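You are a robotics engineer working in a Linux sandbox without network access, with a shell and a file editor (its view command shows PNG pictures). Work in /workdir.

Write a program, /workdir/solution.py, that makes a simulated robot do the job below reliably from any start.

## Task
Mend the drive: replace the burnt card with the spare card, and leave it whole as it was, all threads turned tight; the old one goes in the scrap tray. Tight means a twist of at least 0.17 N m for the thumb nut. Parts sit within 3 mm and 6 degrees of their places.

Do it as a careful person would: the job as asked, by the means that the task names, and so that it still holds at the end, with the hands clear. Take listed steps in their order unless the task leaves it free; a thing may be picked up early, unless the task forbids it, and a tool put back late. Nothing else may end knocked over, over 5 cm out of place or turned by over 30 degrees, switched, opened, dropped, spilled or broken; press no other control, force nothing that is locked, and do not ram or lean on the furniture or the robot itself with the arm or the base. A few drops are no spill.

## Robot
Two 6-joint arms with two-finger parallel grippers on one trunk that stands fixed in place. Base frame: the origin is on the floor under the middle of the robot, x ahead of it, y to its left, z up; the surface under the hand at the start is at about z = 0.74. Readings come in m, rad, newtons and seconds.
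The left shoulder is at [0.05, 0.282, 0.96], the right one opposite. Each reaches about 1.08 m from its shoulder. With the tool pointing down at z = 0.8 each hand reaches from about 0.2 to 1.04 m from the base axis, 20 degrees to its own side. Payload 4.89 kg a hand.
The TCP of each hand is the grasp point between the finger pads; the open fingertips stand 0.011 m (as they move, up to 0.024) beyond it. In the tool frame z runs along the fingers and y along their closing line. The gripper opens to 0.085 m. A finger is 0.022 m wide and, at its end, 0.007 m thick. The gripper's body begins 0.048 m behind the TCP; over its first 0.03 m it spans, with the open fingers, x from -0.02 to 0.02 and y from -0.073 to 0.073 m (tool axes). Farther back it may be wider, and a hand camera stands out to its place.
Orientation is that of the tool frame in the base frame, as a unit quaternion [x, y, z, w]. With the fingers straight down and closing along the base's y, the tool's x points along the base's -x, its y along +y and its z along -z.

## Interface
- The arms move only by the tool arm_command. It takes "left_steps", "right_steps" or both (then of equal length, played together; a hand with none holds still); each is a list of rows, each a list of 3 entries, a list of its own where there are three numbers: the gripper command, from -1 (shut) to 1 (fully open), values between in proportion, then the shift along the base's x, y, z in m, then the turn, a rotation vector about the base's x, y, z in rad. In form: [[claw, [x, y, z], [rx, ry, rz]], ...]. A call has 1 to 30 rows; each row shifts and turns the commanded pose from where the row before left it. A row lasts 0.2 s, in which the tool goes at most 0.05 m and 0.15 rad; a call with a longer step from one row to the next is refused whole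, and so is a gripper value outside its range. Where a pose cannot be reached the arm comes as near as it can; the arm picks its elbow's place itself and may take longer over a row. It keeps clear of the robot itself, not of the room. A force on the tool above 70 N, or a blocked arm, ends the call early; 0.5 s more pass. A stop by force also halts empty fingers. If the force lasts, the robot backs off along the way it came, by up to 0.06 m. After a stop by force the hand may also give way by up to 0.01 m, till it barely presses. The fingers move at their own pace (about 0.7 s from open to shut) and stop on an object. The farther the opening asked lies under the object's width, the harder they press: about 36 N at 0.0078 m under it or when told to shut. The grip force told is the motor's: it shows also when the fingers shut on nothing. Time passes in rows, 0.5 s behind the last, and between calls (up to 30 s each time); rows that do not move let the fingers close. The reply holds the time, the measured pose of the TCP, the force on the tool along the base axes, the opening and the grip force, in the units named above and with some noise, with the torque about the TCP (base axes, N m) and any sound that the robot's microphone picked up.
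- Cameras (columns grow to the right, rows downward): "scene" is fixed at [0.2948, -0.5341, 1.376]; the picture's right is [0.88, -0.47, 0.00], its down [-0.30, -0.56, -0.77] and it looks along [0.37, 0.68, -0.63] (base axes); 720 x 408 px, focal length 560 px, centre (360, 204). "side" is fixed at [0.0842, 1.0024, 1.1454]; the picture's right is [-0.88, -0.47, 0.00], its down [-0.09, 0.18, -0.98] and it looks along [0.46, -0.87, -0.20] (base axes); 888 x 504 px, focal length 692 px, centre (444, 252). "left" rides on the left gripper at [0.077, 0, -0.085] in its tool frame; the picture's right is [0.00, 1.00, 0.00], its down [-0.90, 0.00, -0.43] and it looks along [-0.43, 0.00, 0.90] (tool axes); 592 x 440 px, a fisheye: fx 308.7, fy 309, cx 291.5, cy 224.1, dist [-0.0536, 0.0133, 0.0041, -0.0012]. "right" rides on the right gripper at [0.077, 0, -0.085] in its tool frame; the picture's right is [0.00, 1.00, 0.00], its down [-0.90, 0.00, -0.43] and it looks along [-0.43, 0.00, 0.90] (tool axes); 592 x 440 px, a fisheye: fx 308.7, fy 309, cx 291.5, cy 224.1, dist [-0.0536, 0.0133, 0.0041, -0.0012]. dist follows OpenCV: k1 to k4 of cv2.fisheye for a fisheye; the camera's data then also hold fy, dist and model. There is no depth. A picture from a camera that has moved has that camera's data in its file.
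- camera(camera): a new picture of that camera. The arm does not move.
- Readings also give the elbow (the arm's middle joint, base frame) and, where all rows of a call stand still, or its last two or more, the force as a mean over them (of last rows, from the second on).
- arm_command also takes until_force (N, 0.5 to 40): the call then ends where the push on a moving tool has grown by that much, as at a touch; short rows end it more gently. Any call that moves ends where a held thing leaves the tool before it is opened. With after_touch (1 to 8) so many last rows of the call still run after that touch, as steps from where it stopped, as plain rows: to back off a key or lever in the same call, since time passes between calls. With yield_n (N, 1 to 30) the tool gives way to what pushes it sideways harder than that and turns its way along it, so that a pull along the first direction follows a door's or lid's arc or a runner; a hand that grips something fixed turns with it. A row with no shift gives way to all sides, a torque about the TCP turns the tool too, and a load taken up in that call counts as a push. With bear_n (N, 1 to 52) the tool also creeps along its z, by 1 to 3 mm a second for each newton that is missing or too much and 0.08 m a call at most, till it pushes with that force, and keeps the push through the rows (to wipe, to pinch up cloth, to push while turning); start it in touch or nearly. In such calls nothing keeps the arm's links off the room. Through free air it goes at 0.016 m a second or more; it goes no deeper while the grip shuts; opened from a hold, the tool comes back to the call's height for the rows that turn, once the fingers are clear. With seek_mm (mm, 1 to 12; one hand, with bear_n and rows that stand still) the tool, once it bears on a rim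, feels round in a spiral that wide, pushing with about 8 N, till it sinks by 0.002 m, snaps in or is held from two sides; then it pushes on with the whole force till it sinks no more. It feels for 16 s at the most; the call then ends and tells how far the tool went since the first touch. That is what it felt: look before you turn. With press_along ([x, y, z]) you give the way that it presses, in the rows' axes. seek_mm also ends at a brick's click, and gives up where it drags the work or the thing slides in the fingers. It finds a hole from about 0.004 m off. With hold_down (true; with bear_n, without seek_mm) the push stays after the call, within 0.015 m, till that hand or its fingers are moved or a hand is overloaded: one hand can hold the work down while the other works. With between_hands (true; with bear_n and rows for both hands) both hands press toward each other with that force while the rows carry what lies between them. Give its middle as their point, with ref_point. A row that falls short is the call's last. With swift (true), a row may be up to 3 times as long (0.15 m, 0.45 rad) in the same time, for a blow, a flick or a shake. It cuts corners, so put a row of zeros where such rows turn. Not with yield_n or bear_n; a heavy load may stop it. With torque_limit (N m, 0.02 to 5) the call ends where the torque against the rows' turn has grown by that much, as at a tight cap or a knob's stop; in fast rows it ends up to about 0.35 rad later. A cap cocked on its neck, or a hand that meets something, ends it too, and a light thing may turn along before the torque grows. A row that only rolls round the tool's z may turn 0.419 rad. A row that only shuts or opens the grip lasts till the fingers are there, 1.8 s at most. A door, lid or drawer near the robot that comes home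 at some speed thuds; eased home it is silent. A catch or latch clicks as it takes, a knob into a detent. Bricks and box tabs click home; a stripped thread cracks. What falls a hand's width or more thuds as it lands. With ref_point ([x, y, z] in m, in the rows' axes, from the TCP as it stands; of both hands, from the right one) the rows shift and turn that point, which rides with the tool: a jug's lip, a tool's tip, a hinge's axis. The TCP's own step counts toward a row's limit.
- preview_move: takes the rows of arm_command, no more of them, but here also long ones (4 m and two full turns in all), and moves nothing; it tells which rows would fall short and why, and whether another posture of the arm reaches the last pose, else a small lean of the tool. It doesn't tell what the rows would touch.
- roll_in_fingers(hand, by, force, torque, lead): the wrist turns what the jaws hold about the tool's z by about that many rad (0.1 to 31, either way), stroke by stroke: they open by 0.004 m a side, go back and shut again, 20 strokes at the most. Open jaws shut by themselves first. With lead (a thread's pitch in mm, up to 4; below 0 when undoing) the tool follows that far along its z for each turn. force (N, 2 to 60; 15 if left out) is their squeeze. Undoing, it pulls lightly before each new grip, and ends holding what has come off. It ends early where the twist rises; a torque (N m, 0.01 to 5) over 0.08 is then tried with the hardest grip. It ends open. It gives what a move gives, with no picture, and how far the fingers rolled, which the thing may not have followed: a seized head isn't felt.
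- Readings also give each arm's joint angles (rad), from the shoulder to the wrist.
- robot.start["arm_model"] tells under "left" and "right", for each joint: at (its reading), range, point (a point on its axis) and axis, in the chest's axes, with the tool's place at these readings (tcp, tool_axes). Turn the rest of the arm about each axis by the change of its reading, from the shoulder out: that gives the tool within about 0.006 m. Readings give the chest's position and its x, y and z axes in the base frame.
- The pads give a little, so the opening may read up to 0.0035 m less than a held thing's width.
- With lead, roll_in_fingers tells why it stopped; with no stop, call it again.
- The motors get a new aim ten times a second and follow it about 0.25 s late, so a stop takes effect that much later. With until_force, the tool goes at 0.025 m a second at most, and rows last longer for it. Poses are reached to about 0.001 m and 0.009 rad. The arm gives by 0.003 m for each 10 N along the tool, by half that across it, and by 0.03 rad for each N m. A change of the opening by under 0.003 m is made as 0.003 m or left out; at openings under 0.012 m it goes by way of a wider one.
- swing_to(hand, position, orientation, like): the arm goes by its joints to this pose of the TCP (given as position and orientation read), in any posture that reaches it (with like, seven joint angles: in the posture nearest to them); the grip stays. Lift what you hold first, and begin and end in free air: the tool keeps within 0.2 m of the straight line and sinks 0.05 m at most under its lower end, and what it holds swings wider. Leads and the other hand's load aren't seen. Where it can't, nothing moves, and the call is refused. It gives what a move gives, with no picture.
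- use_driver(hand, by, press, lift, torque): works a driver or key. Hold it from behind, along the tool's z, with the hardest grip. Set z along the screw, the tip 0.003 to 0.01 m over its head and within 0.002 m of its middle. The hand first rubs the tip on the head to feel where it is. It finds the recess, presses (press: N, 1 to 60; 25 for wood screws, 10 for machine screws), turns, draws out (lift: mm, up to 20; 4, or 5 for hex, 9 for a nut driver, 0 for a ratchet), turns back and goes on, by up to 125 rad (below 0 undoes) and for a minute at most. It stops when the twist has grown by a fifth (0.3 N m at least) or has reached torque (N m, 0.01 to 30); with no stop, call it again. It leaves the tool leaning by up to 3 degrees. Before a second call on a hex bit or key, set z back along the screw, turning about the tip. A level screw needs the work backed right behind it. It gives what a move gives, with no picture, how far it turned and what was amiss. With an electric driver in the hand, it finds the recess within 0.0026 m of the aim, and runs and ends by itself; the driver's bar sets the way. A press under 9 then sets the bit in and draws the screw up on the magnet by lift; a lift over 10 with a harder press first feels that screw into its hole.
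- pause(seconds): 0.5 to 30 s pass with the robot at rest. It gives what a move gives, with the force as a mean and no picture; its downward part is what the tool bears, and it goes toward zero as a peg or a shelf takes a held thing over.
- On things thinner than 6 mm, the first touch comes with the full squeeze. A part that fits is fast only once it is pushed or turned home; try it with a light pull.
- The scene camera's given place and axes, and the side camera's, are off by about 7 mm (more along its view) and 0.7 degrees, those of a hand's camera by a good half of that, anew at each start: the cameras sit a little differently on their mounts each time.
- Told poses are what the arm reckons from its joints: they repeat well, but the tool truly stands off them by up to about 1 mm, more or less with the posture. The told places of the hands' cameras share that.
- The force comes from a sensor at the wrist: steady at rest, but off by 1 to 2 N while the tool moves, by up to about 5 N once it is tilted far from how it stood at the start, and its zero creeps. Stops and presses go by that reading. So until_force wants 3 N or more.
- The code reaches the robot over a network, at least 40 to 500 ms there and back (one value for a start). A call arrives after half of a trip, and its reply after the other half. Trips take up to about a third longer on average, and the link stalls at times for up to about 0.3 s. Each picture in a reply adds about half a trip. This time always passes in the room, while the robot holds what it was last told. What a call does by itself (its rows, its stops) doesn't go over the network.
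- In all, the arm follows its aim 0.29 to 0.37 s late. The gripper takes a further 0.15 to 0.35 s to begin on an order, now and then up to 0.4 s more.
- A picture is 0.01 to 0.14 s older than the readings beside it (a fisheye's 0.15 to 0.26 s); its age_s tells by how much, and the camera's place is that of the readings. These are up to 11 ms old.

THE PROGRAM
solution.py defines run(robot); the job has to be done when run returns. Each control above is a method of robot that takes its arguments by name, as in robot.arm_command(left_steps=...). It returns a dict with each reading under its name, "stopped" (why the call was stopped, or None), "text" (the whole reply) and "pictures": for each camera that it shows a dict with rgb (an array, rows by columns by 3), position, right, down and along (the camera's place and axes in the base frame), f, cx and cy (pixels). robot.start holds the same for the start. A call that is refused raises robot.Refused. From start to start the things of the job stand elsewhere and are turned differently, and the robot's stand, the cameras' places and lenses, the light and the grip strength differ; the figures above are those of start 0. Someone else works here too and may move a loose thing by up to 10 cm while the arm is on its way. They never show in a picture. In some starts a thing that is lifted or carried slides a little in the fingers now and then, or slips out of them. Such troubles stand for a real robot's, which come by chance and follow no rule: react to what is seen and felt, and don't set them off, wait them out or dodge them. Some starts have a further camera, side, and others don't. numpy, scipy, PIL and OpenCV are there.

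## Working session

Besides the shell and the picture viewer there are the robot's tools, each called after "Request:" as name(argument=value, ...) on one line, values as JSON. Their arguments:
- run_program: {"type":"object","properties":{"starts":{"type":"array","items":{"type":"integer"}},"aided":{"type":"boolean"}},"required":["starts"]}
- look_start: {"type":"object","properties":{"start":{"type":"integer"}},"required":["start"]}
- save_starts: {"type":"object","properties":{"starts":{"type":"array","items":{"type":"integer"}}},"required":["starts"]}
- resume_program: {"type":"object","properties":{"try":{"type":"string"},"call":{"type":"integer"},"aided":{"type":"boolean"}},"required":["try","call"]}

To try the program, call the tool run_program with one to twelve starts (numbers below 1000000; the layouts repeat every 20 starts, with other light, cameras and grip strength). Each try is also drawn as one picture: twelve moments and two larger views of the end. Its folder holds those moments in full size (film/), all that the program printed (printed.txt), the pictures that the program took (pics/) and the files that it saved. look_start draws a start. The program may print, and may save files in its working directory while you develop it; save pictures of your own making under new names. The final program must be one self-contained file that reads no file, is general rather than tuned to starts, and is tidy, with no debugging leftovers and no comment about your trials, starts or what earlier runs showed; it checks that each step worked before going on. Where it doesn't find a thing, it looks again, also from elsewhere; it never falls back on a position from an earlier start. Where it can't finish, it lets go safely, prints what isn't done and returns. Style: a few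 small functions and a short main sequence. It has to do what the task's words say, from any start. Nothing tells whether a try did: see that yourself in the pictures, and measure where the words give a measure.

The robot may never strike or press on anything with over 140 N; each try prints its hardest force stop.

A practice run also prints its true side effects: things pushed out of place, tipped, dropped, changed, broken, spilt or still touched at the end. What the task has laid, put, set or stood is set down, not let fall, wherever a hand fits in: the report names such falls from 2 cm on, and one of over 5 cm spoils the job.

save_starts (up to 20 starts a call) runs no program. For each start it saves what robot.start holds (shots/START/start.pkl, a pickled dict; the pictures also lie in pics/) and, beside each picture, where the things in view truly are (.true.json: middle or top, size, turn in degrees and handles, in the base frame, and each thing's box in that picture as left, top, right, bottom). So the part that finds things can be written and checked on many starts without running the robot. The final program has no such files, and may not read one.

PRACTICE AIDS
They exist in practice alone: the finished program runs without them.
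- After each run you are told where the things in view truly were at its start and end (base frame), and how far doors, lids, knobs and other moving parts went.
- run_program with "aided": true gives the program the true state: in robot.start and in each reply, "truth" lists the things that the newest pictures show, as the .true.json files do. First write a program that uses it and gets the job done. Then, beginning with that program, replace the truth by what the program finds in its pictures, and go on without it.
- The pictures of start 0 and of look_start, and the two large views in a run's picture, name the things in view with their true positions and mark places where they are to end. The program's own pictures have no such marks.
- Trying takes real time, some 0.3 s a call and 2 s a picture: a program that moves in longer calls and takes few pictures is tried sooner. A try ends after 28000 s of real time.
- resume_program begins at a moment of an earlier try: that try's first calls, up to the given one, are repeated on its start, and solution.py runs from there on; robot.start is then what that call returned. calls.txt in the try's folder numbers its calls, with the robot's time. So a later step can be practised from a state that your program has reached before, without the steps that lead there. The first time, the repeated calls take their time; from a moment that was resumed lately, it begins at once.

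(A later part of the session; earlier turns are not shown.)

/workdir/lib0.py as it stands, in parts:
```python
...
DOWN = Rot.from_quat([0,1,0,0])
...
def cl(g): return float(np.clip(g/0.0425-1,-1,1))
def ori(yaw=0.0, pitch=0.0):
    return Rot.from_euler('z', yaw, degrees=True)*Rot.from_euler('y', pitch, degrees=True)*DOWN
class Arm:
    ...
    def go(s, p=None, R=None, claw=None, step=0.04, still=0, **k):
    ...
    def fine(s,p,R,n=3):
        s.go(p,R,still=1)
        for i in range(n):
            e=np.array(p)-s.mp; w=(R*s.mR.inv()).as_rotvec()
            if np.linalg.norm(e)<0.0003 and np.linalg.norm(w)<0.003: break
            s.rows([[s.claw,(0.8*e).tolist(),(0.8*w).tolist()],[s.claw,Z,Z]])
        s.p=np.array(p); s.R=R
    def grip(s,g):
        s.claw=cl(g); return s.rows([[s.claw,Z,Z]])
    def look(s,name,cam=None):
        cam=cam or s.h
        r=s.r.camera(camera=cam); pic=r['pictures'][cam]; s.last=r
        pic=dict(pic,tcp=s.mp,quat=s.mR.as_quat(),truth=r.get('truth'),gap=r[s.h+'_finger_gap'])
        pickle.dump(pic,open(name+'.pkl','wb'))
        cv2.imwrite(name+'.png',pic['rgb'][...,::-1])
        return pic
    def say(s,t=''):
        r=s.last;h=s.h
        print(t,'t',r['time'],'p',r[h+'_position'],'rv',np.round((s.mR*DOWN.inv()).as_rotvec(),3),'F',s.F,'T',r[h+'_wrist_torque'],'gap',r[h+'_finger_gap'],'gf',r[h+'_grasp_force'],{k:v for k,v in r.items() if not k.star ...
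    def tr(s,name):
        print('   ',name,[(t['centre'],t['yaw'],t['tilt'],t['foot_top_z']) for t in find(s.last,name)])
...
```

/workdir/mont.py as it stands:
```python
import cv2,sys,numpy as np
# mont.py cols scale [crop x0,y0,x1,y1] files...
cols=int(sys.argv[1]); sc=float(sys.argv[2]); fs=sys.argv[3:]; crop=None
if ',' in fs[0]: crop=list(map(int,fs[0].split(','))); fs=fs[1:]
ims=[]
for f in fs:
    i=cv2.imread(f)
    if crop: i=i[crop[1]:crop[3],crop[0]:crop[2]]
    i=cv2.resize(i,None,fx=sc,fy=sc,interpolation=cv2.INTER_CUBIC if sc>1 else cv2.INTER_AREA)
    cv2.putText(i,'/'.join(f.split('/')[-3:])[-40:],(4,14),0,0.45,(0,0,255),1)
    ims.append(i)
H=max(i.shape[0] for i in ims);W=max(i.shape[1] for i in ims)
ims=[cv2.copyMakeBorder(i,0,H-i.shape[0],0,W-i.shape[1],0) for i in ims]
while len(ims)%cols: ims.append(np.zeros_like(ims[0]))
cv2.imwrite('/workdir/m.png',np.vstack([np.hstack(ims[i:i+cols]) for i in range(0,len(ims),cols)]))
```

View /workdir/m.png

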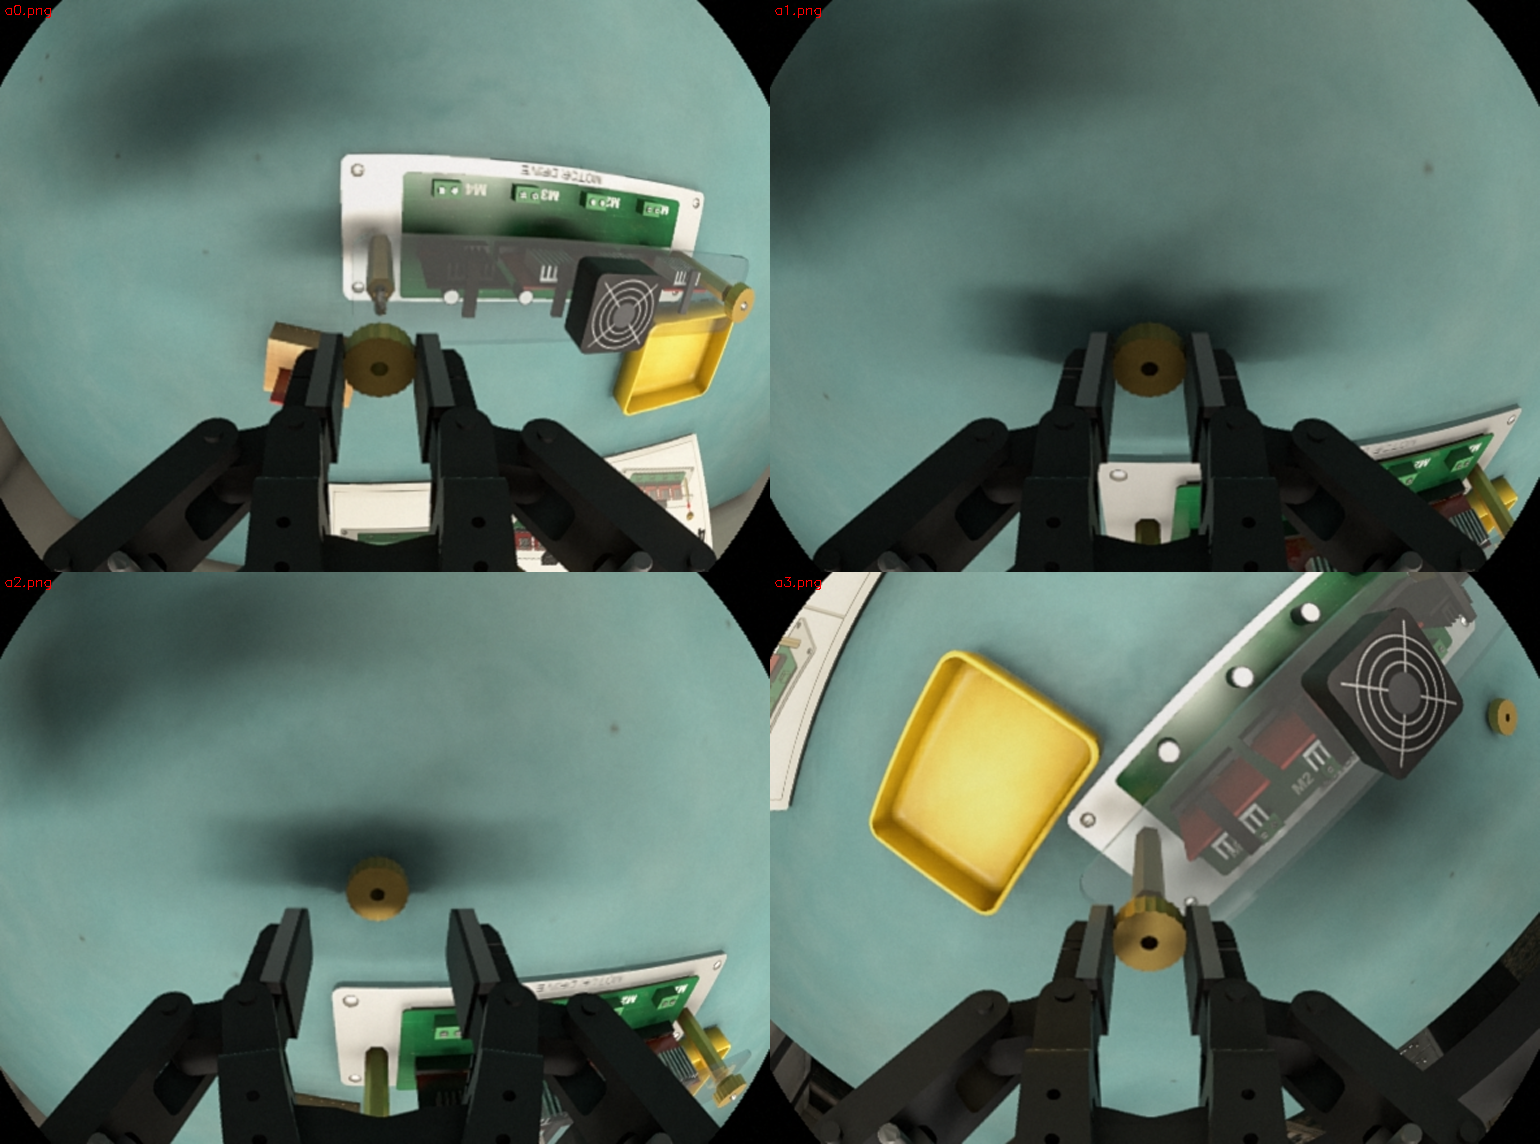

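```bash
cd /workdir; sed -i "s/pic=r\['pictures'\]\[cam\]; s.last=r/pic=r['pictures'][cam]; s.last=dict(s.last,truth=r.get('truth')); r=s.last/; s/not k.startswith(('left','right','chest'))/not k.startswith(('left','right','chest','stopped'))/" lib0.py solution.py; grep -n "def look" -A3 solution.py
```

```text
46:    def look(s,name,cam=None):
47-        cam=cam or s.h
48-        r=s.r.camera(camera=cam); pic=r['pictures'][cam]; s.last=dict(s.last,truth=r.get('truth')); r=s.last
49-        pic=dict(pic,tcp=s.mp,quat=s.mR.as_quat(),truth=r.get('truth'),gap=r[s.h+'_finger_gap'])
```

Request:
resume_program(try="004_start0", call=96, aided=true)

```text
start 0: the program ran to its end; ended at 467 s after 92 calls; force stops 0; side effects: drive card is still touched; picture: runs/006_start0/film.png
truly, at the start (base frame, m): fan cover middle [0.609, 0.0, 0.82], turned -90.0 degrees; red card middle [0.604, 0.069, 0.78], turned -90.0 degrees; red card middle [0.604, 0.023, 0.78], turned -90.0 degrees; red card middle [0.604, -0.023, 0.78], turned -90.0 degrees; spare card middle [0.689, -0.154, 0.77], turned -103.0 degrees; thumb nut middle [0.609, 0.11, 0.82], turned -90.0 degrees; thumb nut middle [0.609, -0.11, 0.82], turned -90.0 degrees; burnt card middle [0.604, -0.069, 0.78], turned -90.0 degrees; scrap tray top [0.695, 0.143, 0.744], turned 94.0 degrees; scrap tray middle [0.695, 0.143, 0.754], turned 94.0 degrees; card holder middle [0.694, -0.155, 0.751], turned -103.0 degrees; leaflet middle [0.925, 0.055, 0.873], turned -88.0 degrees
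truly, at the end (base frame, m): fan cover middle [0.44, 0.0, 0.753], turned -90.0 degrees; red card middle [0.604, 0.069, 0.78], turned -90.0 degrees; red card middle [0.604, 0.023, 0.78], turned -90.0 degrees; red card middle [0.604, -0.023, 0.78], turned -90.0 degrees; spare card middle [0.604, -0.068, 0.801], turned -90.0 degrees; thumb nut middle [0.5, 0.11, 0.746], turned -113.0 degrees; thumb nut middle [0.5, -0.11, 0.746], turned -90.0 degrees; burnt card middle [0.689, 0.143, 0.75], turned -83.0 degrees; scrap tray top [0.695, 0.143, 0.744], turned 94.0 degrees; card holder middle [0.693, -0.155, 0.751], turned -103.0 degrees; scrap tray middle [0.695, 0.143, 0.754], turned 94.0 degrees; leaflet middle [0.925, 0.055, 0.873], turned -88.0 degrees
7])]
    fan cover [([0.44, 0.0, 0.753], -90.0, 0, [0.74, 0.767])]
shut t 413.9 p [0.6041, -0.0683, 0.8002] rv [-0.002  0.002  1.565] F [ 0.2  -0.21  0.18] T [0.04, -0.09, 0.04] gap 0.0116 gf 35.5  
pull t 415.4 p [0.6042, -0.0683, 0.8002] rv [-0.002  0.004  1.565] F [ 0.89  0.21 -4.6 ] T [0.02, -0.04, 0.04] gap 0.0116 gf 35.5  
pull t 416.8 p [0.6043, -0.0685, 0.8011] rv [-0.002  0.007  1.565] F [ 0.46  0.35 -9.03] T [-0.02, 0.0, 0.04] gap 0.0116 gf 35.8  
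pull t 418.1 p [0.6042, -0.0683, 0.8066] rv [-0.002  0.004  1.565] F [-0.75  0.29 -5.96] T [-0.02, 0.0, 0.02] gap 0.0116 gf 35.9 {'heard': 'pop'} 
pull t 419.5 p [0.6039, -0.0688, 0.8083] rv [-0.002  0.007  1.565] F [ 0.07  0.36 -0.27] T [-0.01, -0.02, 0.0] gap 0.0116 gf 36.0  
pull t 420.8 p [0.6041, -0.0688, 0.8099] rv [-0.002  0.004  1.565] F [-0.32  0.05 -0.36] T [-0.01, -0.05, 0.01] gap 0.0116 gf 35.8  
pull t 422.2 p [0.6042, -0.0688, 0.812] rv [-0.002  0.004  1.565] F [-0.5   0.1  -0.39] T [0.0, -0.06, 0.01] gap 0.0116 gf 36.0  
pull t 423.5 p [0.604, -0.0688, 0.8138] rv [-0.002  0.004  1.565] F [-0.49  0.09 -0.45] T [0.0, -0.09, 0.0] gap 0.0116 gf 36.3  
pull t 424.9 p [0.6043, -0.0688, 0.8158] rv [-0.002  0.004  1.565] F [-0.35  0.04 -0.34] T [-0.01, -0.07, 0.01] gap 0.0116 gf 35.7  
    burnt card [([0.604, -0.069, 0.816], -90.0, 0, [0.79, 0.842])]
STOP stopped in row 4 (right hand): the force on the tool changed by as much as was asked; the 
down t 431.9 p [0.6949, 0.1425, 0.798] rv [-0.004  0.004  1.565] F [-0.2  0.2  1.1] T [-0.01, -0.04, 0.03] gap 0.0116 gf 36.3  stopped in row 4 (right hand): the force on the tool changed by as much as was asked; the commanded pose now lies on the row's line, as far along as t
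    burnt card [([0.695, 0.142, 0.77], -90.0, 1, [0.744, 0.796])]
    burnt card [([0.689, 0.143, 0.75], -83.0, 90, [0.744, 0.756])]
shut t 454.3 p [0.6881, -0.1543, 0.7892] rv [ 0.002 -0.006  1.343] F [-0.38 -0.17  0.33] T [0.0, -0.06, 0.02] gap 0.0116 gf 35.7  
pull t 455.9 p [0.6881, -0.1545, 0.7967] rv [ 0.002 -0.006  1.343] F [-0.08 -0.25 -0.2 ] T [0.04, 0.02, 0.0] gap 0.0116 gf 35.6  
pull t 457.2 p [0.6883, -0.1535, 0.8032] rv [ 0.002 -0.006  1.343] F [-0.26  0.1  -0.2 ] T [0.0, -0.06, 0.02] gap 0.0116 gf 35.6  
pull t 458.6 p [0.6884, -0.1535, 0.8104] rv [ 0.002 -0.006  1.343] F [-0.3   0.04 -0.11] T [0.0, -0.02, 0.01] gap 0.0116 gf 35.2  
    spare card [([0.688, -0.153, 0.881], -103.0, 0, [0.855, 0.907])]
    spare card [([0.604, -0.068, 0.801], -90.0, 1, [0.775, 0.826])]
```

```bash
cd /workdir; cd runs/006*; cut -c1-220 printed.txt; tail -1 calls.txt; python3 ../../mont.py 4 0.8 c?.png d[0-7].png
```

```text
STOP stopped in row 7 (right hand): the force on the tool changed by as much as was asked; the 
down t 372.3 p [0.5003, 0.11, 0.7689] rv [-0.004 -0.002  0.006] F [0.  0.6 0.9] T [-0.08, 0.01, 0.01] gap 0.0236 gf 36.0  stopped in row 7 (right hand): the force on the tool changed by as much as was asked; the commande
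at fan t 382.4 p [0.6095, -0.0, 0.838] rv [-0.002  0.006  0.006] F [-0.4 -0.1  0.2] T [0.02, -0.06, 0.0] gap 0.0608 gf 0.2  
shut t 384.8 p [0.6094, -0.0, 0.8381] rv [-0.002  0.006  0.006] F [-0.49  0.05  0.45] T [0.09, -0.05, 0.03] gap 0.04 gf 36.0  
lift t 386.3 p [0.6094, -0.0002, 0.8427] rv [-0.002  0.006  0.006] F [-0.18 -0.19 -0.74] T [0.05, 0.0, 0.0] gap 0.04 gf 36.3  
lift t 387.6 p [0.6094, -0.0001, 0.8479] rv [-0.002  0.006  0.006] F [-0.13 -0.13 -0.74] T [0.03, -0.03, 0.0] gap 0.04 gf 35.7  
lift t 389.0 p [0.6095, -0.0001, 0.8526] rv [-0.002  0.006  0.006] F [-0.14 -0.22 -0.91] T [0.05, -0.04, 0.01] gap 0.04 gf 35.8  
lift t 390.3 p [0.6096, -0.0001, 0.8579] rv [-0.002  0.006  0.006] F [-0.31 -0.13 -0.98] T [0.01, -0.05, 0.0] gap 0.04 gf 35.3  
    fan cover [([0.609, 0.0, 0.86], -90.0, 0, [0.846, 0.874])]
STOP stopped in row 10 (right hand): the force on the tool changed by as much as was asked; the
down t 397.4 p [0.4404, 0.0002, 0.7716] rv [-0.002  0.006  0.006] F [-0.8 -0.3  1.6] T [-0.04, -0.06, 0.02] gap 0.04 gf 35.6  stopped in row 10 (right hand): the force on the tool changed by as much as was asked; the com
    fan cover [([0.44, 0.0, 0.754], -90.0, 0, [0.74, 0.767])]
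    fan cover [([0.44, 0.0, 0.753], -90.0, 0, [0.74, 0.767])]
shut t 413.9 p [0.6041, -0.0683, 0.8002] rv [-0.002  0.002  1.565] F [ 0.2  -0.21  0.18] T [0.04, -0.09, 0.04] gap 0.0116 gf 35.5  
pull t 415.4 p [0.6042, -0.0683, 0.8002] rv [-0.002  0.004  1.565] F [ 0.89  0.21 -4.6 ] T [0.02, -0.04, 0.04] gap 0.0116 gf 35.5  
pull t 416.8 p [0.6043, -0.0685, 0.8011] rv [-0.002  0.007  1.565] F [ 0.46  0.35 -9.03] T [-0.02, 0.0, 0.04] gap 0.0116 gf 35.8  
pull t 418.1 p [0.6042, -0.0683, 0.8066] rv [-0.002  0.004  1.565] F [-0.75  0.29 -5.96] T [-0.02, 0.0, 0.02] gap 0.0116 gf 35.9 {'heard': 'pop'} 
pull t 419.5 p [0.6039, -0.0688, 0.8083] rv [-0.002  0.007  1.565] F [ 0.07  0.36 -0.27] T [-0.01, -0.02, 0.0] gap 0.0116 gf 36.0  
pull t 420.8 p [0.6041, -0.0688, 0.8099] rv [-0.002  0.004  1.565] F [-0.32  0.05 -0.36] T [-0.01, -0.05, 0.01] gap 0.0116 gf 35.8  
pull t 422.2 p [0.6042, -0.0688, 0.812] rv [-0.002  0.004  1.565] F [-0.5   0.1  -0.39] T [0.0, -0.06, 0.01] gap 0.0116 gf 36.0  
pull t 423.5 p [0.604, -0.0688, 0.8138] rv [-0.002  0.004  1.565] F [-0.49  0.09 -0.45] T [0.0, -0.09, 0.0] gap 0.0116 gf 36.3  
pull t 424.9 p [0.6043, -0.0688, 0.8158] rv [-0.002  0.004  1.565] F [-0.35  0.04 -0.34] T [-0.01, -0.07, 0.01] gap 0.0116 gf 35.7  
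    burnt card [([0.604, -0.069, 0.816], -90.0, 0, [0.79, 0.842])]
STOP stopped in row 4 (right hand): the force on the tool changed by as much as was asked; the 
down t 431.9 p [0.6949, 0.1425, 0.798] rv [-0.004  0.004  1.565] F [-0.2  0.2  1.1] T [-0.01, -0.04, 0.03] gap 0.0116 gf 36.3  stopped in row 4 (right hand): the force on the tool changed by as much as was asked; the com
    burnt card [([0.695, 0.142, 0.77], -90.0, 1, [0.744, 0.796])]
    burnt card [([0.689, 0.143, 0.75], -83.0, 90, [0.744, 0.756])]
shut t 454.3 p [0.6881, -0.1543, 0.7892] rv [ 0.002 -0.006  1.343] F [-0.38 -0.17  0.33] T [0.0, -0.06, 0.02] gap 0.0116 gf 35.7  
pull t 455.9 p [0.6881, -0.1545, 0.7967] rv [ 0.002 -0.006  1.343] F [-0.08 -0.25 -0.2 ] T [0.04, 0.02, 0.0] gap 0.0116 gf 35.6  
pull t 457.2 p [0.6883, -0.1535, 0.8032] rv [ 0.002 -0.006  1.343] F [-0.26  0.1  -0.2 ] T [0.0, -0.06, 0.02] gap 0.0116 gf 35.6  
pull t 458.6 p [0.6884, -0.1535, 0.8104] rv [ 0.002 -0.006  1.343] F [-0.3   0.04 -0.11] T [0.0, -0.02, 0.01] gap 0.0116 gf 35.2  
    spare card [([0.688, -0.153, 0.881], -103.0, 0, [0.855, 0.907])]
    spare card [([0.604, -0.068, 0.801], -90.0, 1, [0.775, 0.826])]
188 466.9 s camera
```

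View /workdir/m.png

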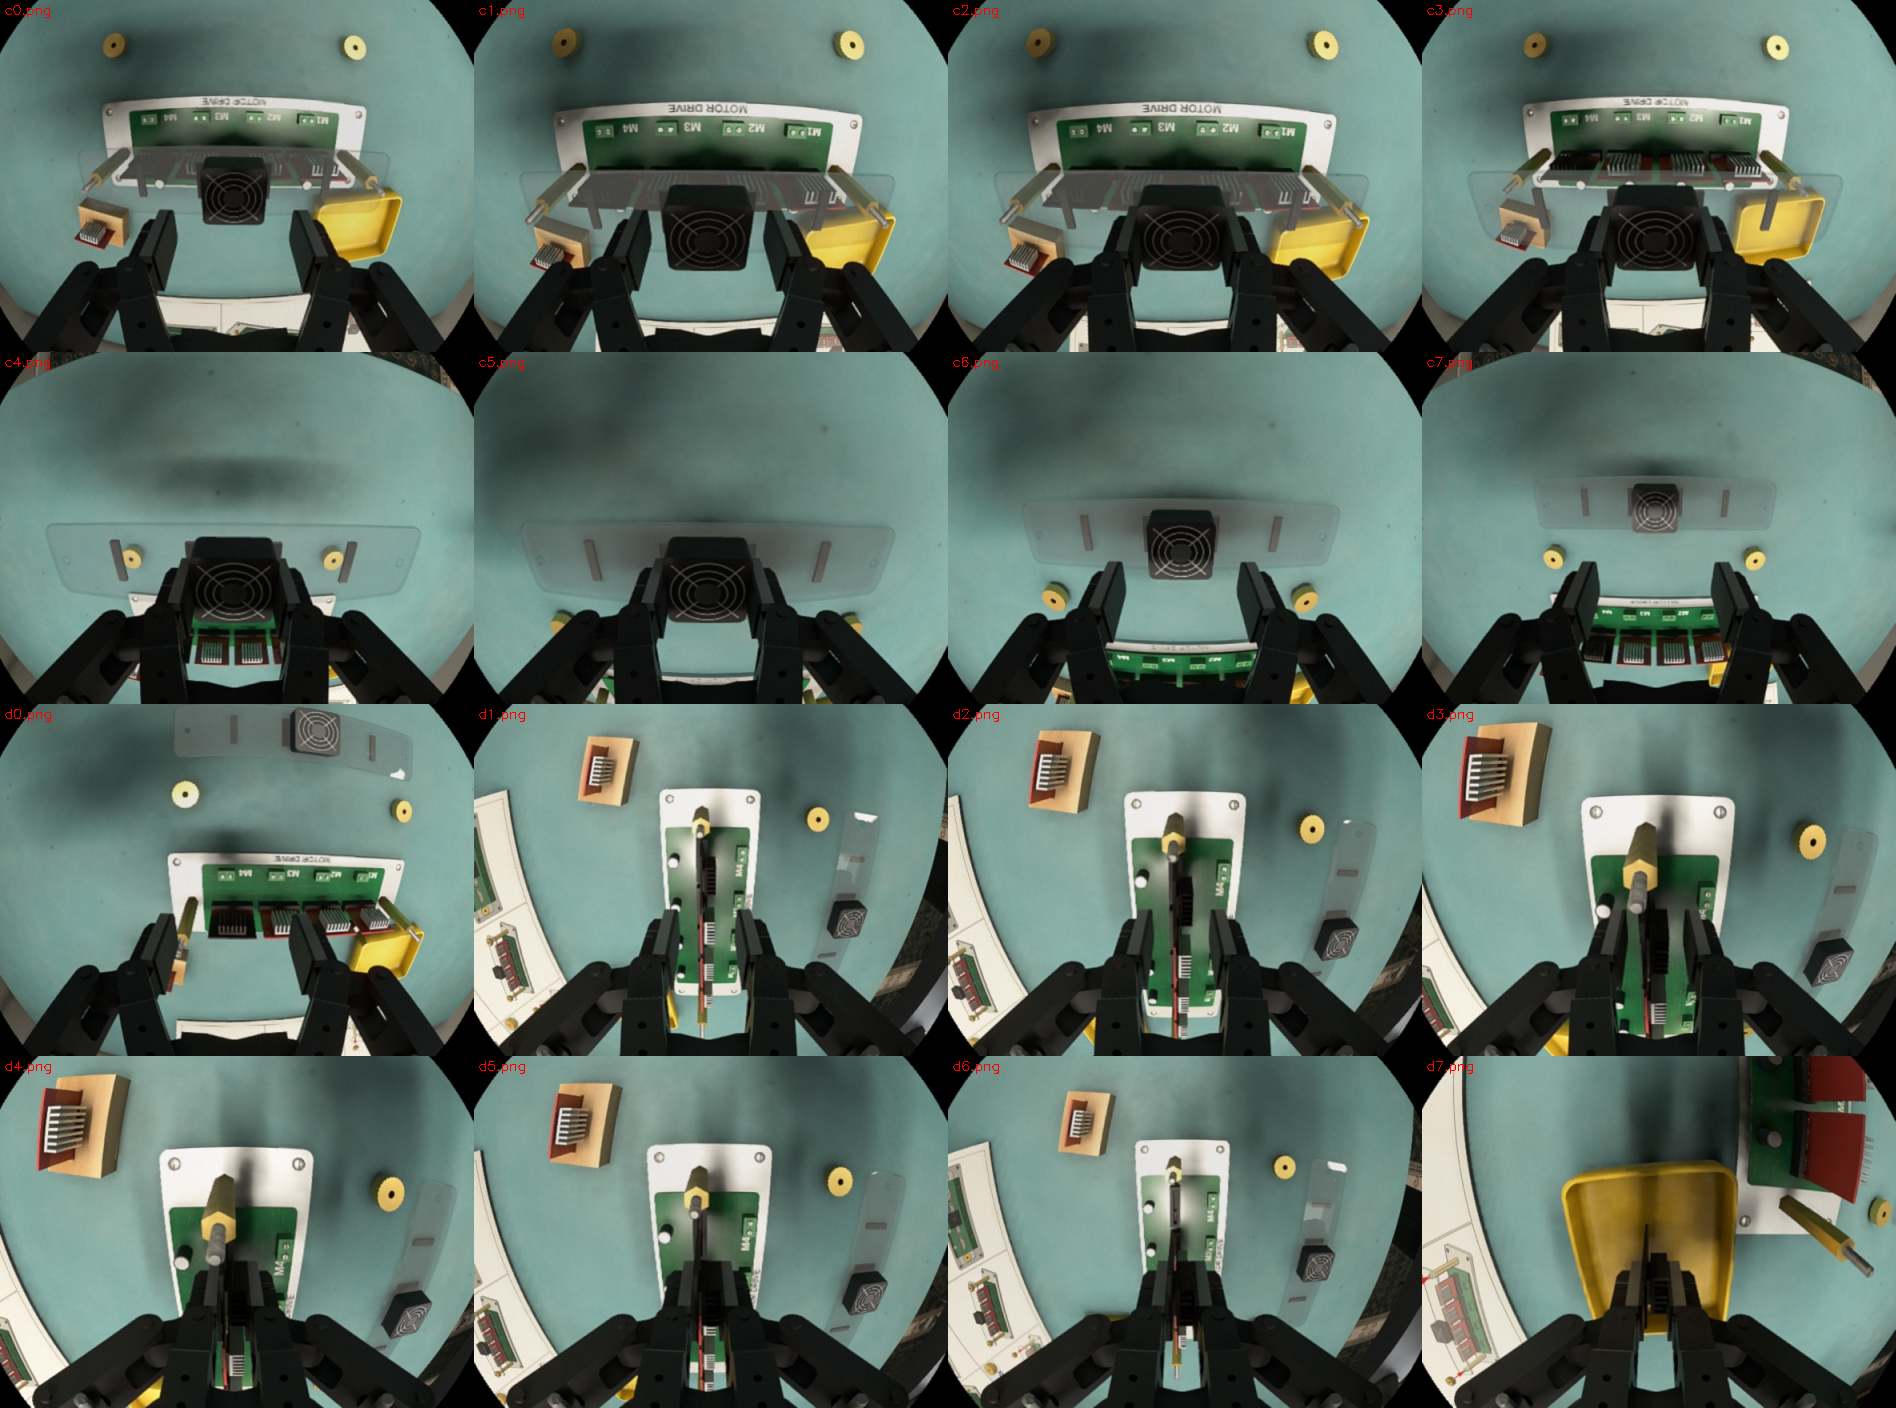

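```bash
cd /workdir/runs/006*; python3 ../../mont.py 4 1.8 170,130,420,400 d8.png e0.png e1.png s0.png s1.png s2.png s3.png s4.png
```

```text
(no output)
```

View /workdir/m.png

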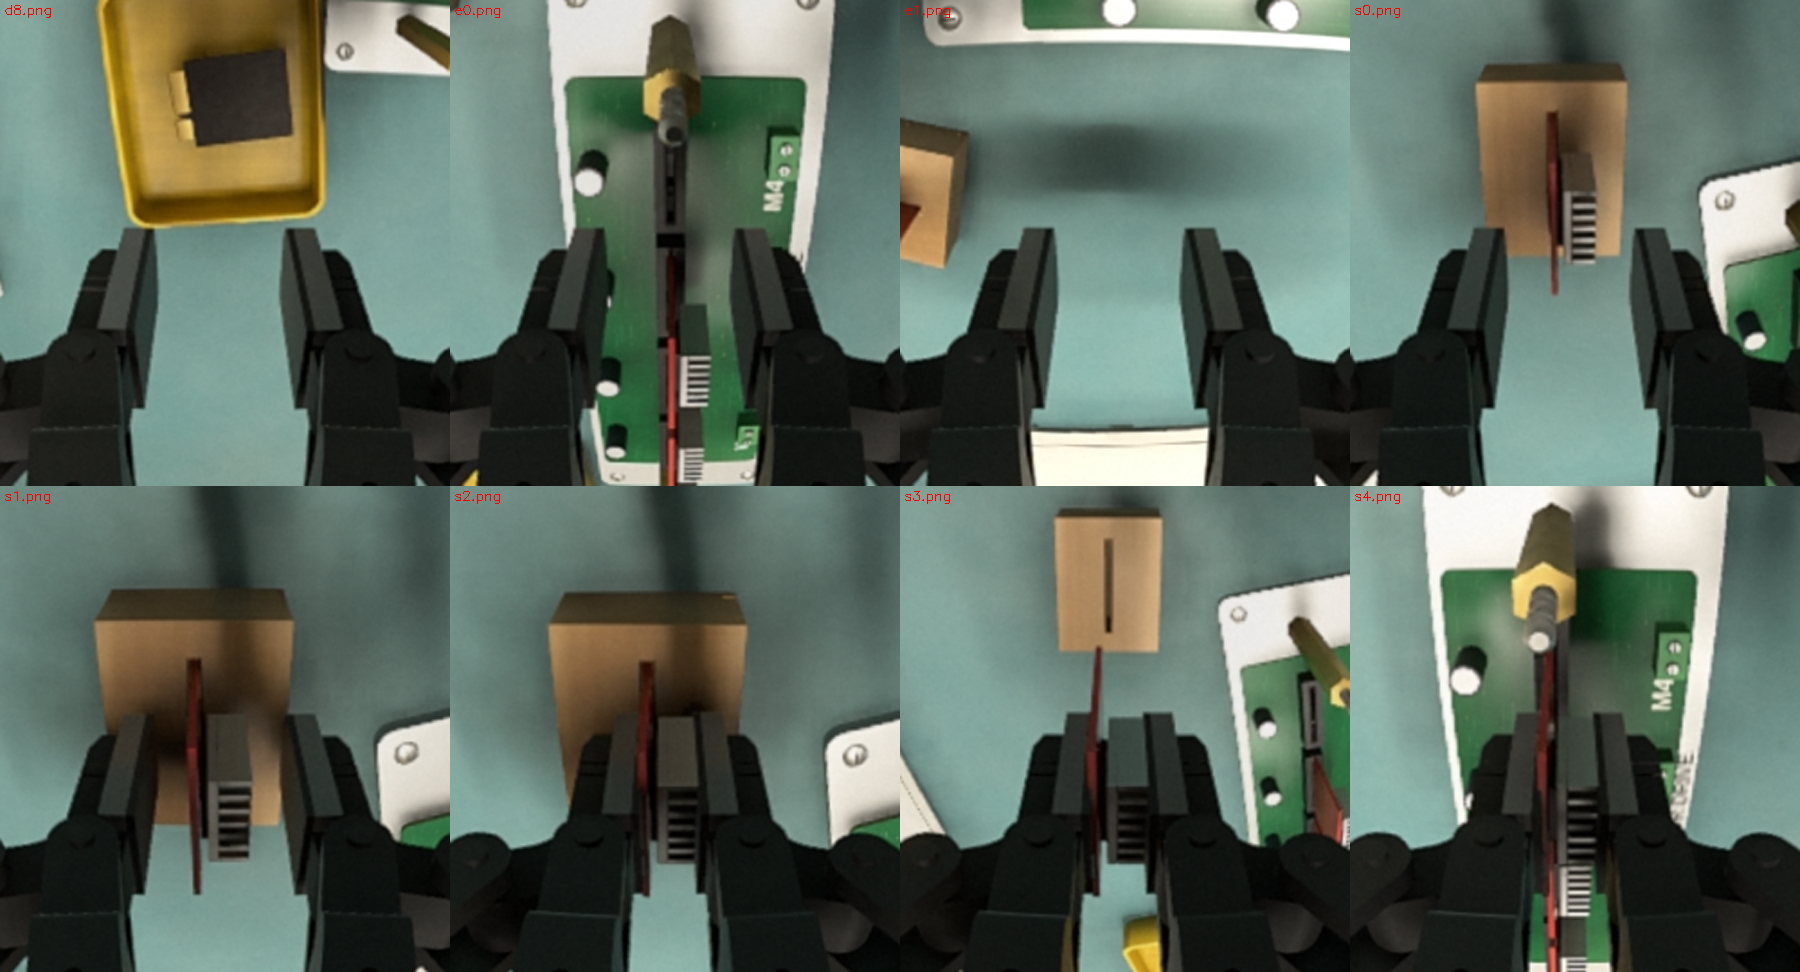

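```bash
cd /workdir; cat lib0.py > solution.py; cat >> solution.py <<'E'
import builtins
def print(*a):
    if a and a[0]=='STOP': return
    builtins.print(*a)
def run(robot):
    a=Arm(robot,'right',-1)
    c=np.array([0.604,-0.0695,0])
    for dx,dy,w in [(0,0,0),(.7,0,0),(1.4,0,0),(2.1,0,0),(-.7,0,0),(-1.4,0,0),(-2.1,0,0),(0,1,0),(0,2,0),(0,3,0),(0,-1,0),(0,-2,0),(0,-3,0),(0,0,3),(0,0,-3),(0,0,0)]:
        p=c+[dx/1000,dy/1000,0]
        a.go(a.p*[1,1,0]+[0,0,0.812]); a.fine(p+[0,0,0.811],ori(90+w)); q=a.mp
        a.go(p+[0,0,0.796],step=0.001,until_force=5); print(dx,dy,w,'from',np.round((q-c)*1000,1),'to',np.round((a.mp-c)*1000,1),a.F,a.last.get('heard'))
    for i in range(10):
        a.go(a.p-[0,0,0.001],still=2); a.say('push'); 
    a.look('i0'); a.tr('spare card')
    a.go(a.mp*[0,0,1]+a.p*[1,1,0],still=2); a.say('relax'); a.grip(0.03); a.go([0.604,-0.069,0.88]); a.look('i1'); a.tr('spare card')
    a.go([0.44,0,0.88],ori(0),claw=cl(0.06)); a.go([0.44,0,0.785]); a.fine([0.44,0,0.7716],ori(0)); a.grip(0); a.say('cover'); a.go([0.44,0,0.87]); a.go([0.609,0,0.87]); a.look('k0'); a.tr('fan cover')
    c=np.array([0.609,0,0])
    for dx,dy,w in [(0,0,0),(.7,0,0),(1.4,0,0),(2.1,0,0),(-.7,0,0),(-1.4,0,0),(-2.1,0,0),(0,.7,0),(0,1.4,0),(0,2.1,0),(0,-1.4,0),(0,0,.5),(0,0,-.5),(0,0,1),(0,0,0)]:
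        p=c+[dx/1000,dy/1000,0]
        a.go(a.p*[1,1,0]+[0,0,0.861]); a.fine(p+[0,0,0.860],ori(w)); q=a.mp;  w0=(a.mR*DOWN.inv()).as_rotvec()
        a.go(p+[0,0,0.834],step=0.002,until_force=5); print(dx,dy,w,'from',np.round((q-c)*1000,1),np.round(w0,3),'to',np.round((a.mp-c)*1000,1),a.F,a.last.get('heard'))
    a.look('k1'); a.tr('fan cover'); a.grip(0.06); a.go([0.609,0,0.88]); a.look('k2'); a.tr('fan cover')
    a.go([0.5,-0.11,0.88],claw=cl(0.045)); a.go([0.5,-0.11,0.78]); a.fine([0.5,-0.11,0.7665],ori(0)); a.grip(0); a.say('nut'); a.go([0.5,-0.11,0.87]); a.go([0.609,-0.11,0.87]); a.look('m0'); a.tr('thumb nut')
    c=np.array([0.609,-0.11,0])
    for dx,dy,w in [(0,0,0),(.7,0,0),(1.4,0,0),(2.1,0,0),(2.8,0,0),(-.7,0,0),(-1.4,0,0),(-2.1,0,0),(0,.7,0),(0,1.4,0),(0,2.1,0),(0,-1.4,0),(0,0,0)]:
        p=c+[dx/1000,dy/1000,0]
        a.go(a.p*[1,1,0]+[0,0,0.859]); a.fine(p+[0,0,0.858],ori(w)); q=a.mp
        a.go(p+[0,0,0.838],step=0.002,until_force=5); print(dx,dy,w,'from',np.round((q-c)*1000,1),'to',np.round((a.mp-c)*1000,1),a.F,a.last.get('heard'))
    a.look('m1'); a.tr('thumb nut')
E
```

```text
(no output)
```

Request:
resume_program(try="006_start0", call=188, aided=true)

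```text
start 0: the program ran to its end; ended at 865 s after 299 calls; force stops 0; side effects: drive nut is still touched; picture: runs/007_start0/film.png
truly, at the start (base frame, m): fan cover middle [0.609, 0.0, 0.82], turned -90.0 degrees; red card middle [0.604, 0.069, 0.78], turned -90.0 degrees; red card middle [0.604, 0.023, 0.78], turned -90.0 degrees; red card middle [0.604, -0.023, 0.78], turned -90.0 degrees; spare card middle [0.689, -0.154, 0.77], turned -103.0 degrees; thumb nut middle [0.609, 0.11, 0.82], turned -90.0 degrees; thumb nut middle [0.609, -0.11, 0.82], turned -90.0 degrees; burnt card middle [0.604, -0.069, 0.78], turned -90.0 degrees; scrap tray top [0.695, 0.143, 0.744], turned 94.0 degrees; scrap tray middle [0.695, 0.143, 0.754], turned 94.0 degrees; card holder middle [0.694, -0.155, 0.751], turned -103.0 degrees; leaflet middle [0.925, 0.055, 0.873], turned -88.0 degrees
truly, at the end (base frame, m): fan cover middle [0.61, 0.0, 0.82], turned -90.0 degrees; red card middle [0.604, 0.069, 0.78], turned -90.0 degrees; red card middle [0.604, 0.023, 0.78], turned -90.0 degrees; red card middle [0.604, -0.023, 0.78], turned -90.0 degrees; spare card middle [0.604, -0.069, 0.781], turned -90.0 degrees; thumb nut middle [0.5, 0.11, 0.746], turned -113.0 degrees; thumb nut middle [0.609, -0.11, 0.825], turned -90.0 degrees; burnt card middle [0.698, 0.142, 0.75], turned -97.0 degrees; scrap tray top [0.695, 0.143, 0.744], turned 94.0 degrees; card holder middle [0.693, -0.155, 0.751], turned -103.0 degrees; scrap tray middle [0.695, 0.143, 0.754], turned 94.0 degrees; leaflet middle [0.925, 0.055, 0.873], turned -88.0 degrees
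 to [-2.000e-01  2.100e+00  8.583e+02] [ 0.3 -0.5  0.1] None
0 -1.4 0 from [-1.000e-01 -9.000e-01  8.601e+02] [ 0.     0.    -0.006] to [-1.000e-01 -6.000e-01  8.384e+02] [-0.6 -0.3  0.8] None
0 0 0.5 from [0.000e+00 3.000e-01 8.599e+02] [0.   0.   0.01] to [ 1.000e-01 -2.000e-01  8.383e+02] [-0.5 -1.   1.4] None
0 0 -0.5 from [-9.000e-01  1.000e-01  8.602e+02] [ 0.     0.    -0.008] to [-1.000e-01  2.000e-01  8.382e+02] [-0.4 -1.1  0.4] None
0 0 1 from [6.000e-01 5.000e-01 8.603e+02] [-0.002  0.002  0.022] to [ 7.000e-01 -1.000e-01  8.566e+02] [-0.6 -0.9 -0.5] None
0 0 0 from [2.000e-01 1.000e-01 8.599e+02] [ 0.002 -0.006  0.002] to [3.000e-01 2.000e-01 8.384e+02] [-0.6 -0.5  0.1] None
    fan cover [([0.61, 0.0, 0.82], -90.0, 0, [0.806, 0.834])]
    fan cover [([0.61, 0.0, 0.82], -90.0, 0, [0.806, 0.833])]
nut t 767.2 p [0.5003, -0.1104, 0.7666] rv [ 0.002 -0.002  0.002] F [-0.73 -0.39  0.36] T [0.06, -0.05, 0.01] gap 0.024 gf 35.8  
    thumb nut [([0.5, 0.11, 0.746], -113.0, 0, [0.74, 0.753]), ([0.61, -0.11, 0.849], -90.0, 1, [0.843, 0.856])]
0 0 0 from [-1.000e-01  2.000e-01  8.581e+02] to [-4.00e-01 -1.00e-01  8.45e+02] [-0.8 -0.6  0.7] None
0.7 0 0 from [-1.000e-01  1.000e-01  8.582e+02] to [-5.000e-01  0.000e+00  8.455e+02] [-1.  -0.4  0.2] None
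1.4 0 0 from [1.300e+00 1.000e-01 8.581e+02] to [  1.2   0.  856.3] [-1.  -1.2  0. ] None
2.1 0 0 from [ 2.00e+00 -6.00e-01  8.58e+02] to [ 1.90e+00 -7.00e-01  8.57e+02] [-0.6  0.   0.8] None
2.8 0 0 from [2.300e+00 1.000e-01 8.577e+02] to [2.400e+00 2.000e-01 8.572e+02] [-0.9 -0.2  0.5] None
-0.7 0 0 from [-1.000e+00  4.000e-01  8.582e+02] to [-5.000e-01  0.000e+00  8.462e+02] [-0.1 -0.5  0.1] None
-1.4 0 0 from [ -2.1   0.  858.7] to [-9.000e-01 -3.000e-01  8.465e+02] [ 1.1 -1.3  0.6] None
-2.1 0 0 from [-2.300e+00 -7.000e-01  8.579e+02] to [-1.70e+00 -1.00e-01  8.57e+02] [-0.3 -0.9 -0.2] None
0 0.7 0 from [5.000e-01 8.000e-01 8.578e+02] to [1.000e-01 6.000e-01 8.573e+02] [-1.  -1.   0.5] None
0 1.4 0 from [5.000e-01 1.500e+00 8.579e+02] to [3.000e-01 1.100e+00 8.572e+02] [-1.2 -1.6  0.1] None
0 2.1 0 from [1.000e-01 1.200e+00 8.579e+02] to [  0.    1.  857.4] [-1.  -0.8  0.2] None
0 -1.4 0 from [-4.000e-01 -1.200e+00  8.574e+02] to [-3.000e-01 -6.000e-01  8.567e+02] [-1.   0.5  0.1] None
0 0 0 from [-3.000e-01 -3.000e-01  8.575e+02] to [-6.000e-01 -1.000e-01  8.469e+02] [-0.9 -0.2  1.1] None
    thumb nut [([0.5, 0.11, 0.746], -113.0, 0, [0.74, 0.753]), ([0.609, -0.11, 0.825], -90.0, 0, [0.818, 0.831])]
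```

```bash
cd /workdir; cd runs/007*; cut -c1-180 printed.txt; tail -1 calls.txt
```

```text
0 0 0 from [-2.000e-01  1.000e-01  8.112e+02] to [3.000e-01 1.000e-01 8.026e+02] [-0.4  0.4  1. ] None
0.7 0 0 from [ 1.100e+00 -5.000e-01  8.107e+02] to [ 8.000e-01 -1.000e-01  8.027e+02] [-1.   1.1  0.4] None
1.4 0 0 from [8.000e-01 8.000e-01 8.105e+02] to [4.000e-01 9.000e-01 8.032e+02] [-0.9  0.1  0.3] None
2.1 0 0 from [ 2.000e+00 -3.000e-01  8.114e+02] to [ 2.200e+00 -3.000e-01  8.045e+02] [-0.1  0.2  1.2] None
-0.7 0 0 from [-1.000e+00  1.000e-01  8.112e+02] to [  0.    0.  802.6] [ 0.3 -0.1  0.3] None
-1.4 0 0 from [-1.400e+00  1.000e-01  8.113e+02] to [-2.00e-01 -1.00e-01  8.03e+02] [ 2.6 -0.4  0.7] None
-2.1 0 0 from [-1.500e+00 -2.000e-01  8.109e+02] to [-1.900e+00  5.000e-01  8.043e+02] [0.1 0.1 0.7] None
0 1 0 from [2.000e-01 2.000e-01 8.116e+02] to [3.000e-01 5.000e-01 8.026e+02] [-0.2 -0.2  1.2] None
0 2 0 from [3.000e-01 1.500e+00 8.111e+02] to [4.000e-01 1.800e+00 8.039e+02] [-0.9  0.2  0.3] None
0 3 0 from [5.000e-01 2.300e+00 8.107e+02] to [7.000e-01 2.500e+00 8.042e+02] [-0.4 -0.7  0.4] None
0 -1 0 from [-3.000e-01 -1.500e+00  8.111e+02] to [-1.000e-01 -1.400e+00  8.044e+02] [-0.8 -0.3  0.3] None
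0 -2 0 from [-6.000e-01 -2.100e+00  8.104e+02] to [-3.000e-01 -2.100e+00  8.044e+02] [-0.2  0.2  0.2] None
0 -3 0 from [-1.000e-01 -3.200e+00  8.111e+02] to [ 4.000e-01 -3.100e+00  8.044e+02] [-0.6  0.   1.4] None
0 0 3 from [1.000e-01 3.000e-01 8.111e+02] to [7.000e-01 0.000e+00 8.052e+02] [ 0.  -0.3  0.6] None
0 0 -3 from [ 0.000e+00 -4.000e-01  8.109e+02] to [2.000e-01 4.000e-01 8.052e+02] [ 0.5  0.7 -0.2] None
0 0 0 from [-1.000e-01 -3.000e-01  8.113e+02] to [4.000e-01 2.000e-01 8.028e+02] [0.4 0.7 0. ] None
push t 604.5 p [0.6044, -0.0693, 0.8028] rv [-0.002  0.002  1.571] F [-0.55 -0.09  2.34] T [0.04, -0.01, 0.01] gap 0.0116 gf 36.2  
push t 605.9 p [0.6044, -0.0693, 0.8028] rv [-0.002  0.002  1.571] F [-1.1  -0.33  4.58] T [-0.01, 0.03, 0.01] gap 0.0116 gf 35.8  
push t 607.2 p [0.6044, -0.0692, 0.8026] rv [-0.002  0.002  1.571] F [-1.63 -0.26  6.54] T [0.0, 0.02, 0.02] gap 0.0116 gf 35.9  
push t 608.6 p [0.6044, -0.069, 0.8023] rv [-0.004  0.002  1.571] F [-2.06 -0.2   8.34] T [0.0, 0.04, 0.02] gap 0.0116 gf 35.8  
push t 609.9 p [0.6044, -0.069, 0.8019] rv [-0.002  0.002  1.571] F [-1.82 -0.13  7.31] T [-0.01, 0.02, 0.02] gap 0.0116 gf 36.2  
push t 611.2 p [0.6043, -0.069, 0.8012] rv [-0.004  0.002  1.571] F [-1.97 -0.12  8.84] T [-0.01, 0.02, 0.03] gap 0.0116 gf 35.5  
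push t 612.6 p [0.6042, -0.0692, 0.8007] rv [-0.002 -0.002  1.571] F [-1.32  0.84 10.5 ] T [0.06, -0.02, 0.03] gap 0.0116 gf 35.9  
push t 613.9 p [0.6043, -0.0691, 0.7986] rv [-0.002 -0.     1.571] F [-2.32 -0.22  9.82] T [-0.04, 0.0, 0.03] gap 0.0116 gf 36.1  
push t 615.3 p [0.6043, -0.0691, 0.7985] rv [-0.002 -0.     1.571] F [-2.06 -0.1   9.19] T [-0.02, 0.04, 0.03] gap 0.0116 gf 35.6  
push t 616.6 p [0.604, -0.0694, 0.7974] rv [-0.002 -0.002  1.571] F [-0.97  0.97  9.08] T [0.08, -0.08, 0.02] gap 0.0116 gf 35.8 {'heard': 'snap'} 
    spare card [([0.604, -0.069, 0.781], -90.0, 0, [0.755, 0.807])]
relax t 618.2 p [0.6041, -0.0694, 0.7974] rv [-0.002  0.002  1.571] F [0.06 0.1  1.05] T [0.11, -0.04, 0.03] gap 0.0116 gf 35.9  
    spare card [([0.604, -0.069, 0.781], -90.0, 0, [0.755, 0.807])]
cover t 632.3 p [0.4398, -0.0004, 0.7722] rv [0.002 0.    0.004] F [-0.2  -0.06  0.75] T [0.01, 0.01, 0.02] gap 0.04 gf 35.4  
    fan cover [([0.609, 0.0, 0.851], -90.0, 0, [0.837, 0.865])]
0 0 0 from [-7.000e-01  3.000e-01  8.605e+02] [-0.006  0.006 -0.006] to [-1.000e-01  5.000e-01  8.384e+02] [-0.3 -0.5 -0.2] None
0.7 0 0 from [7.000e-01 0.000e+00 8.597e+02] [ 0.004  0.004 -0.004] to [ 0.000e+00 -3.000e-01  8.384e+02] [-0.9  0.8  0.4] None
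1.4 0 0 from [ 1.500e+00 -3.000e-01  8.601e+02] [0.008 0.004 0.002] to [ 1.800e+00 -2.000e-01  8.586e+02] [ 0.  -0.1 -0.5] None
2.1 0 0 from [2.100e+00 7.000e-01 8.595e+02] [-0.008  0.     0.002] to [  2.2   1.2 858.5] [-0.5 -0.2 -0.2] None
-0.7 0 0 from [-5.000e-01 -4.000e-01  8.601e+02] [0.002 0.    0.002] to [-9.000e-01  1.000e-01  8.384e+02] [ 0.3 -0.4 -0.1] None
-1.4 0 0 from [-1.500e+00  2.000e-01  8.597e+02] [-0.006  0.    -0.004] to [-1.400e+00  2.000e-01  8.559e+02] [-0.5 -0.6  0.3] None
-2.1 0 0 from [-1.900e+00  2.000e-01  8.599e+02] [-0.002  0.     0.002] to [-1.100e+00  8.000e-01  8.577e+02] [ 0.4 -0.2  0.4] None
0 0.7 0 from [0.000e+00 6.000e-01 8.599e+02] [0.    0.    0.002] to [-2.000e-01  6.000e-01  8.384e+02] [-0.1 -0.7  0.7] None
0 1.4 0 from [6.000e-01 1.600e+00 8.599e+02] [-0.002  0.     0.002] to [5.000e-01 2.200e+00 8.584e+02] [ 0.2 -0.4  0.8] None
0 2.1 0 from [-3.0e-01  1.7e+00  8.6e+02] [0.    0.    0.002] to [-2.000e-01  2.100e+00  8.583e+02] [ 0.3 -0.5  0.1] None
0 -1.4 0 from [-1.000e-01 -9.000e-01  8.601e+02] [ 0.     0.    -0.006] to [-1.000e-01 -6.000e-01  8.384e+02] [-0.6 -0.3  0.8] None
0 0 0.5 from [0.000e+00 3.000e-01 8.599e+02] [0.   0.   0.01] to [ 1.000e-01 -2.000e-01  8.383e+02] [-0.5 -1.   1.4] None
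0 0 -0.5 from [-9.000e-01  1.000e-01  8.602e+02] [ 0.     0.    -0.008] to [-1.000e-01  2.000e-01  8.382e+02] [-0.4 -1.1  0.4] None
0 0 1 from [6.000e-01 5.000e-01 8.603e+02] [-0.002  0.002  0.022] to [ 7.000e-01 -1.000e-01  8.566e+02] [-0.6 -0.9 -0.5] None
0 0 0 from [2.000e-01 1.000e-01 8.599e+02] [ 0.002 -0.006  0.002] to [3.000e-01 2.000e-01 8.384e+02] [-0.6 -0.5  0.1] None
    fan cover [([0.61, 0.0, 0.82], -90.0, 0, [0.806, 0.834])]
    fan cover [([0.61, 0.0, 0.82], -90.0, 0, [0.806, 0.833])]
nut t 767.2 p [0.5003, -0.1104, 0.7666] rv [ 0.002 -0.002  0.002] F [-0.73 -0.39  0.36] T [0.06, -0.05, 0.01] gap 0.024 gf 35.8  
    thumb nut [([0.5, 0.11, 0.746], -113.0, 0, [0.74, 0.753]), ([0.61, -0.11, 0.849], -90.0, 1, [0.843, 0.856])]
0 0 0 from [-1.000e-01  2.000e-01  8.581e+02] to [-4.00e-01 -1.00e-01  8.45e+02] [-0.8 -0.6  0.7] None
0.7 0 0 from [-1.000e-01  1.000e-01  8.582e+02] to [-5.000e-01  0.000e+00  8.455e+02] [-1.  -0.4  0.2] None
1.4 0 0 from [1.300e+00 1.000e-01 8.581e+02] to [  1.2   0.  856.3] [-1.  -1.2  0. ] None
2.1 0 0 from [ 2.00e+00 -6.00e-01  8.58e+02] to [ 1.90e+00 -7.00e-01  8.57e+02] [-0.6  0.   0.8] None
2.8 0 0 from [2.300e+00 1.000e-01 8.577e+02] to [2.400e+00 2.000e-01 8.572e+02] [-0.9 -0.2  0.5] None
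-0.7 0 0 from [-1.000e+00  4.000e-01  8.582e+02] to [-5.000e-01  0.000e+00  8.462e+02] [-0.1 -0.5  0.1] None
-1.4 0 0 from [ -2.1   0.  858.7] to [-9.000e-01 -3.000e-01  8.465e+02] [ 1.1 -1.3  0.6] None
-2.1 0 0 from [-2.300e+00 -7.000e-01  8.579e+02] to [-1.70e+00 -1.00e-01  8.57e+02] [-0.3 -0.9 -0.2] None
0 0.7 0 from [5.000e-01 8.000e-01 8.578e+02] to [1.000e-01 6.000e-01 8.573e+02] [-1.  -1.   0.5] None
0 1.4 0 from [5.000e-01 1.500e+00 8.579e+02] to [3.000e-01 1.100e+00 8.572e+02] [-1.2 -1.6  0.1] None
0 2.1 0 from [1.000e-01 1.200e+00 8.579e+02] to [  0.    1.  857.4] [-1.  -0.8  0.2] None
0 -1.4 0 from [-4.000e-01 -1.200e+00  8.574e+02] to [-3.000e-01 -6.000e-01  8.567e+02] [-1.   0.5  0.1] None
0 0 0 from [-3.000e-01 -3.000e-01  8.575e+02] to [-6.000e-01 -1.000e-01  8.469e+02] [-0.9 -0.2  1.1] None
    thumb nut [([0.5, 0.11, 0.746], -113.0, 0, [0.74, 0.753]), ([0.609, -0.11, 0.825], -90.0, 0, [0.818, 0.831])]
487 864.7 s camera
```

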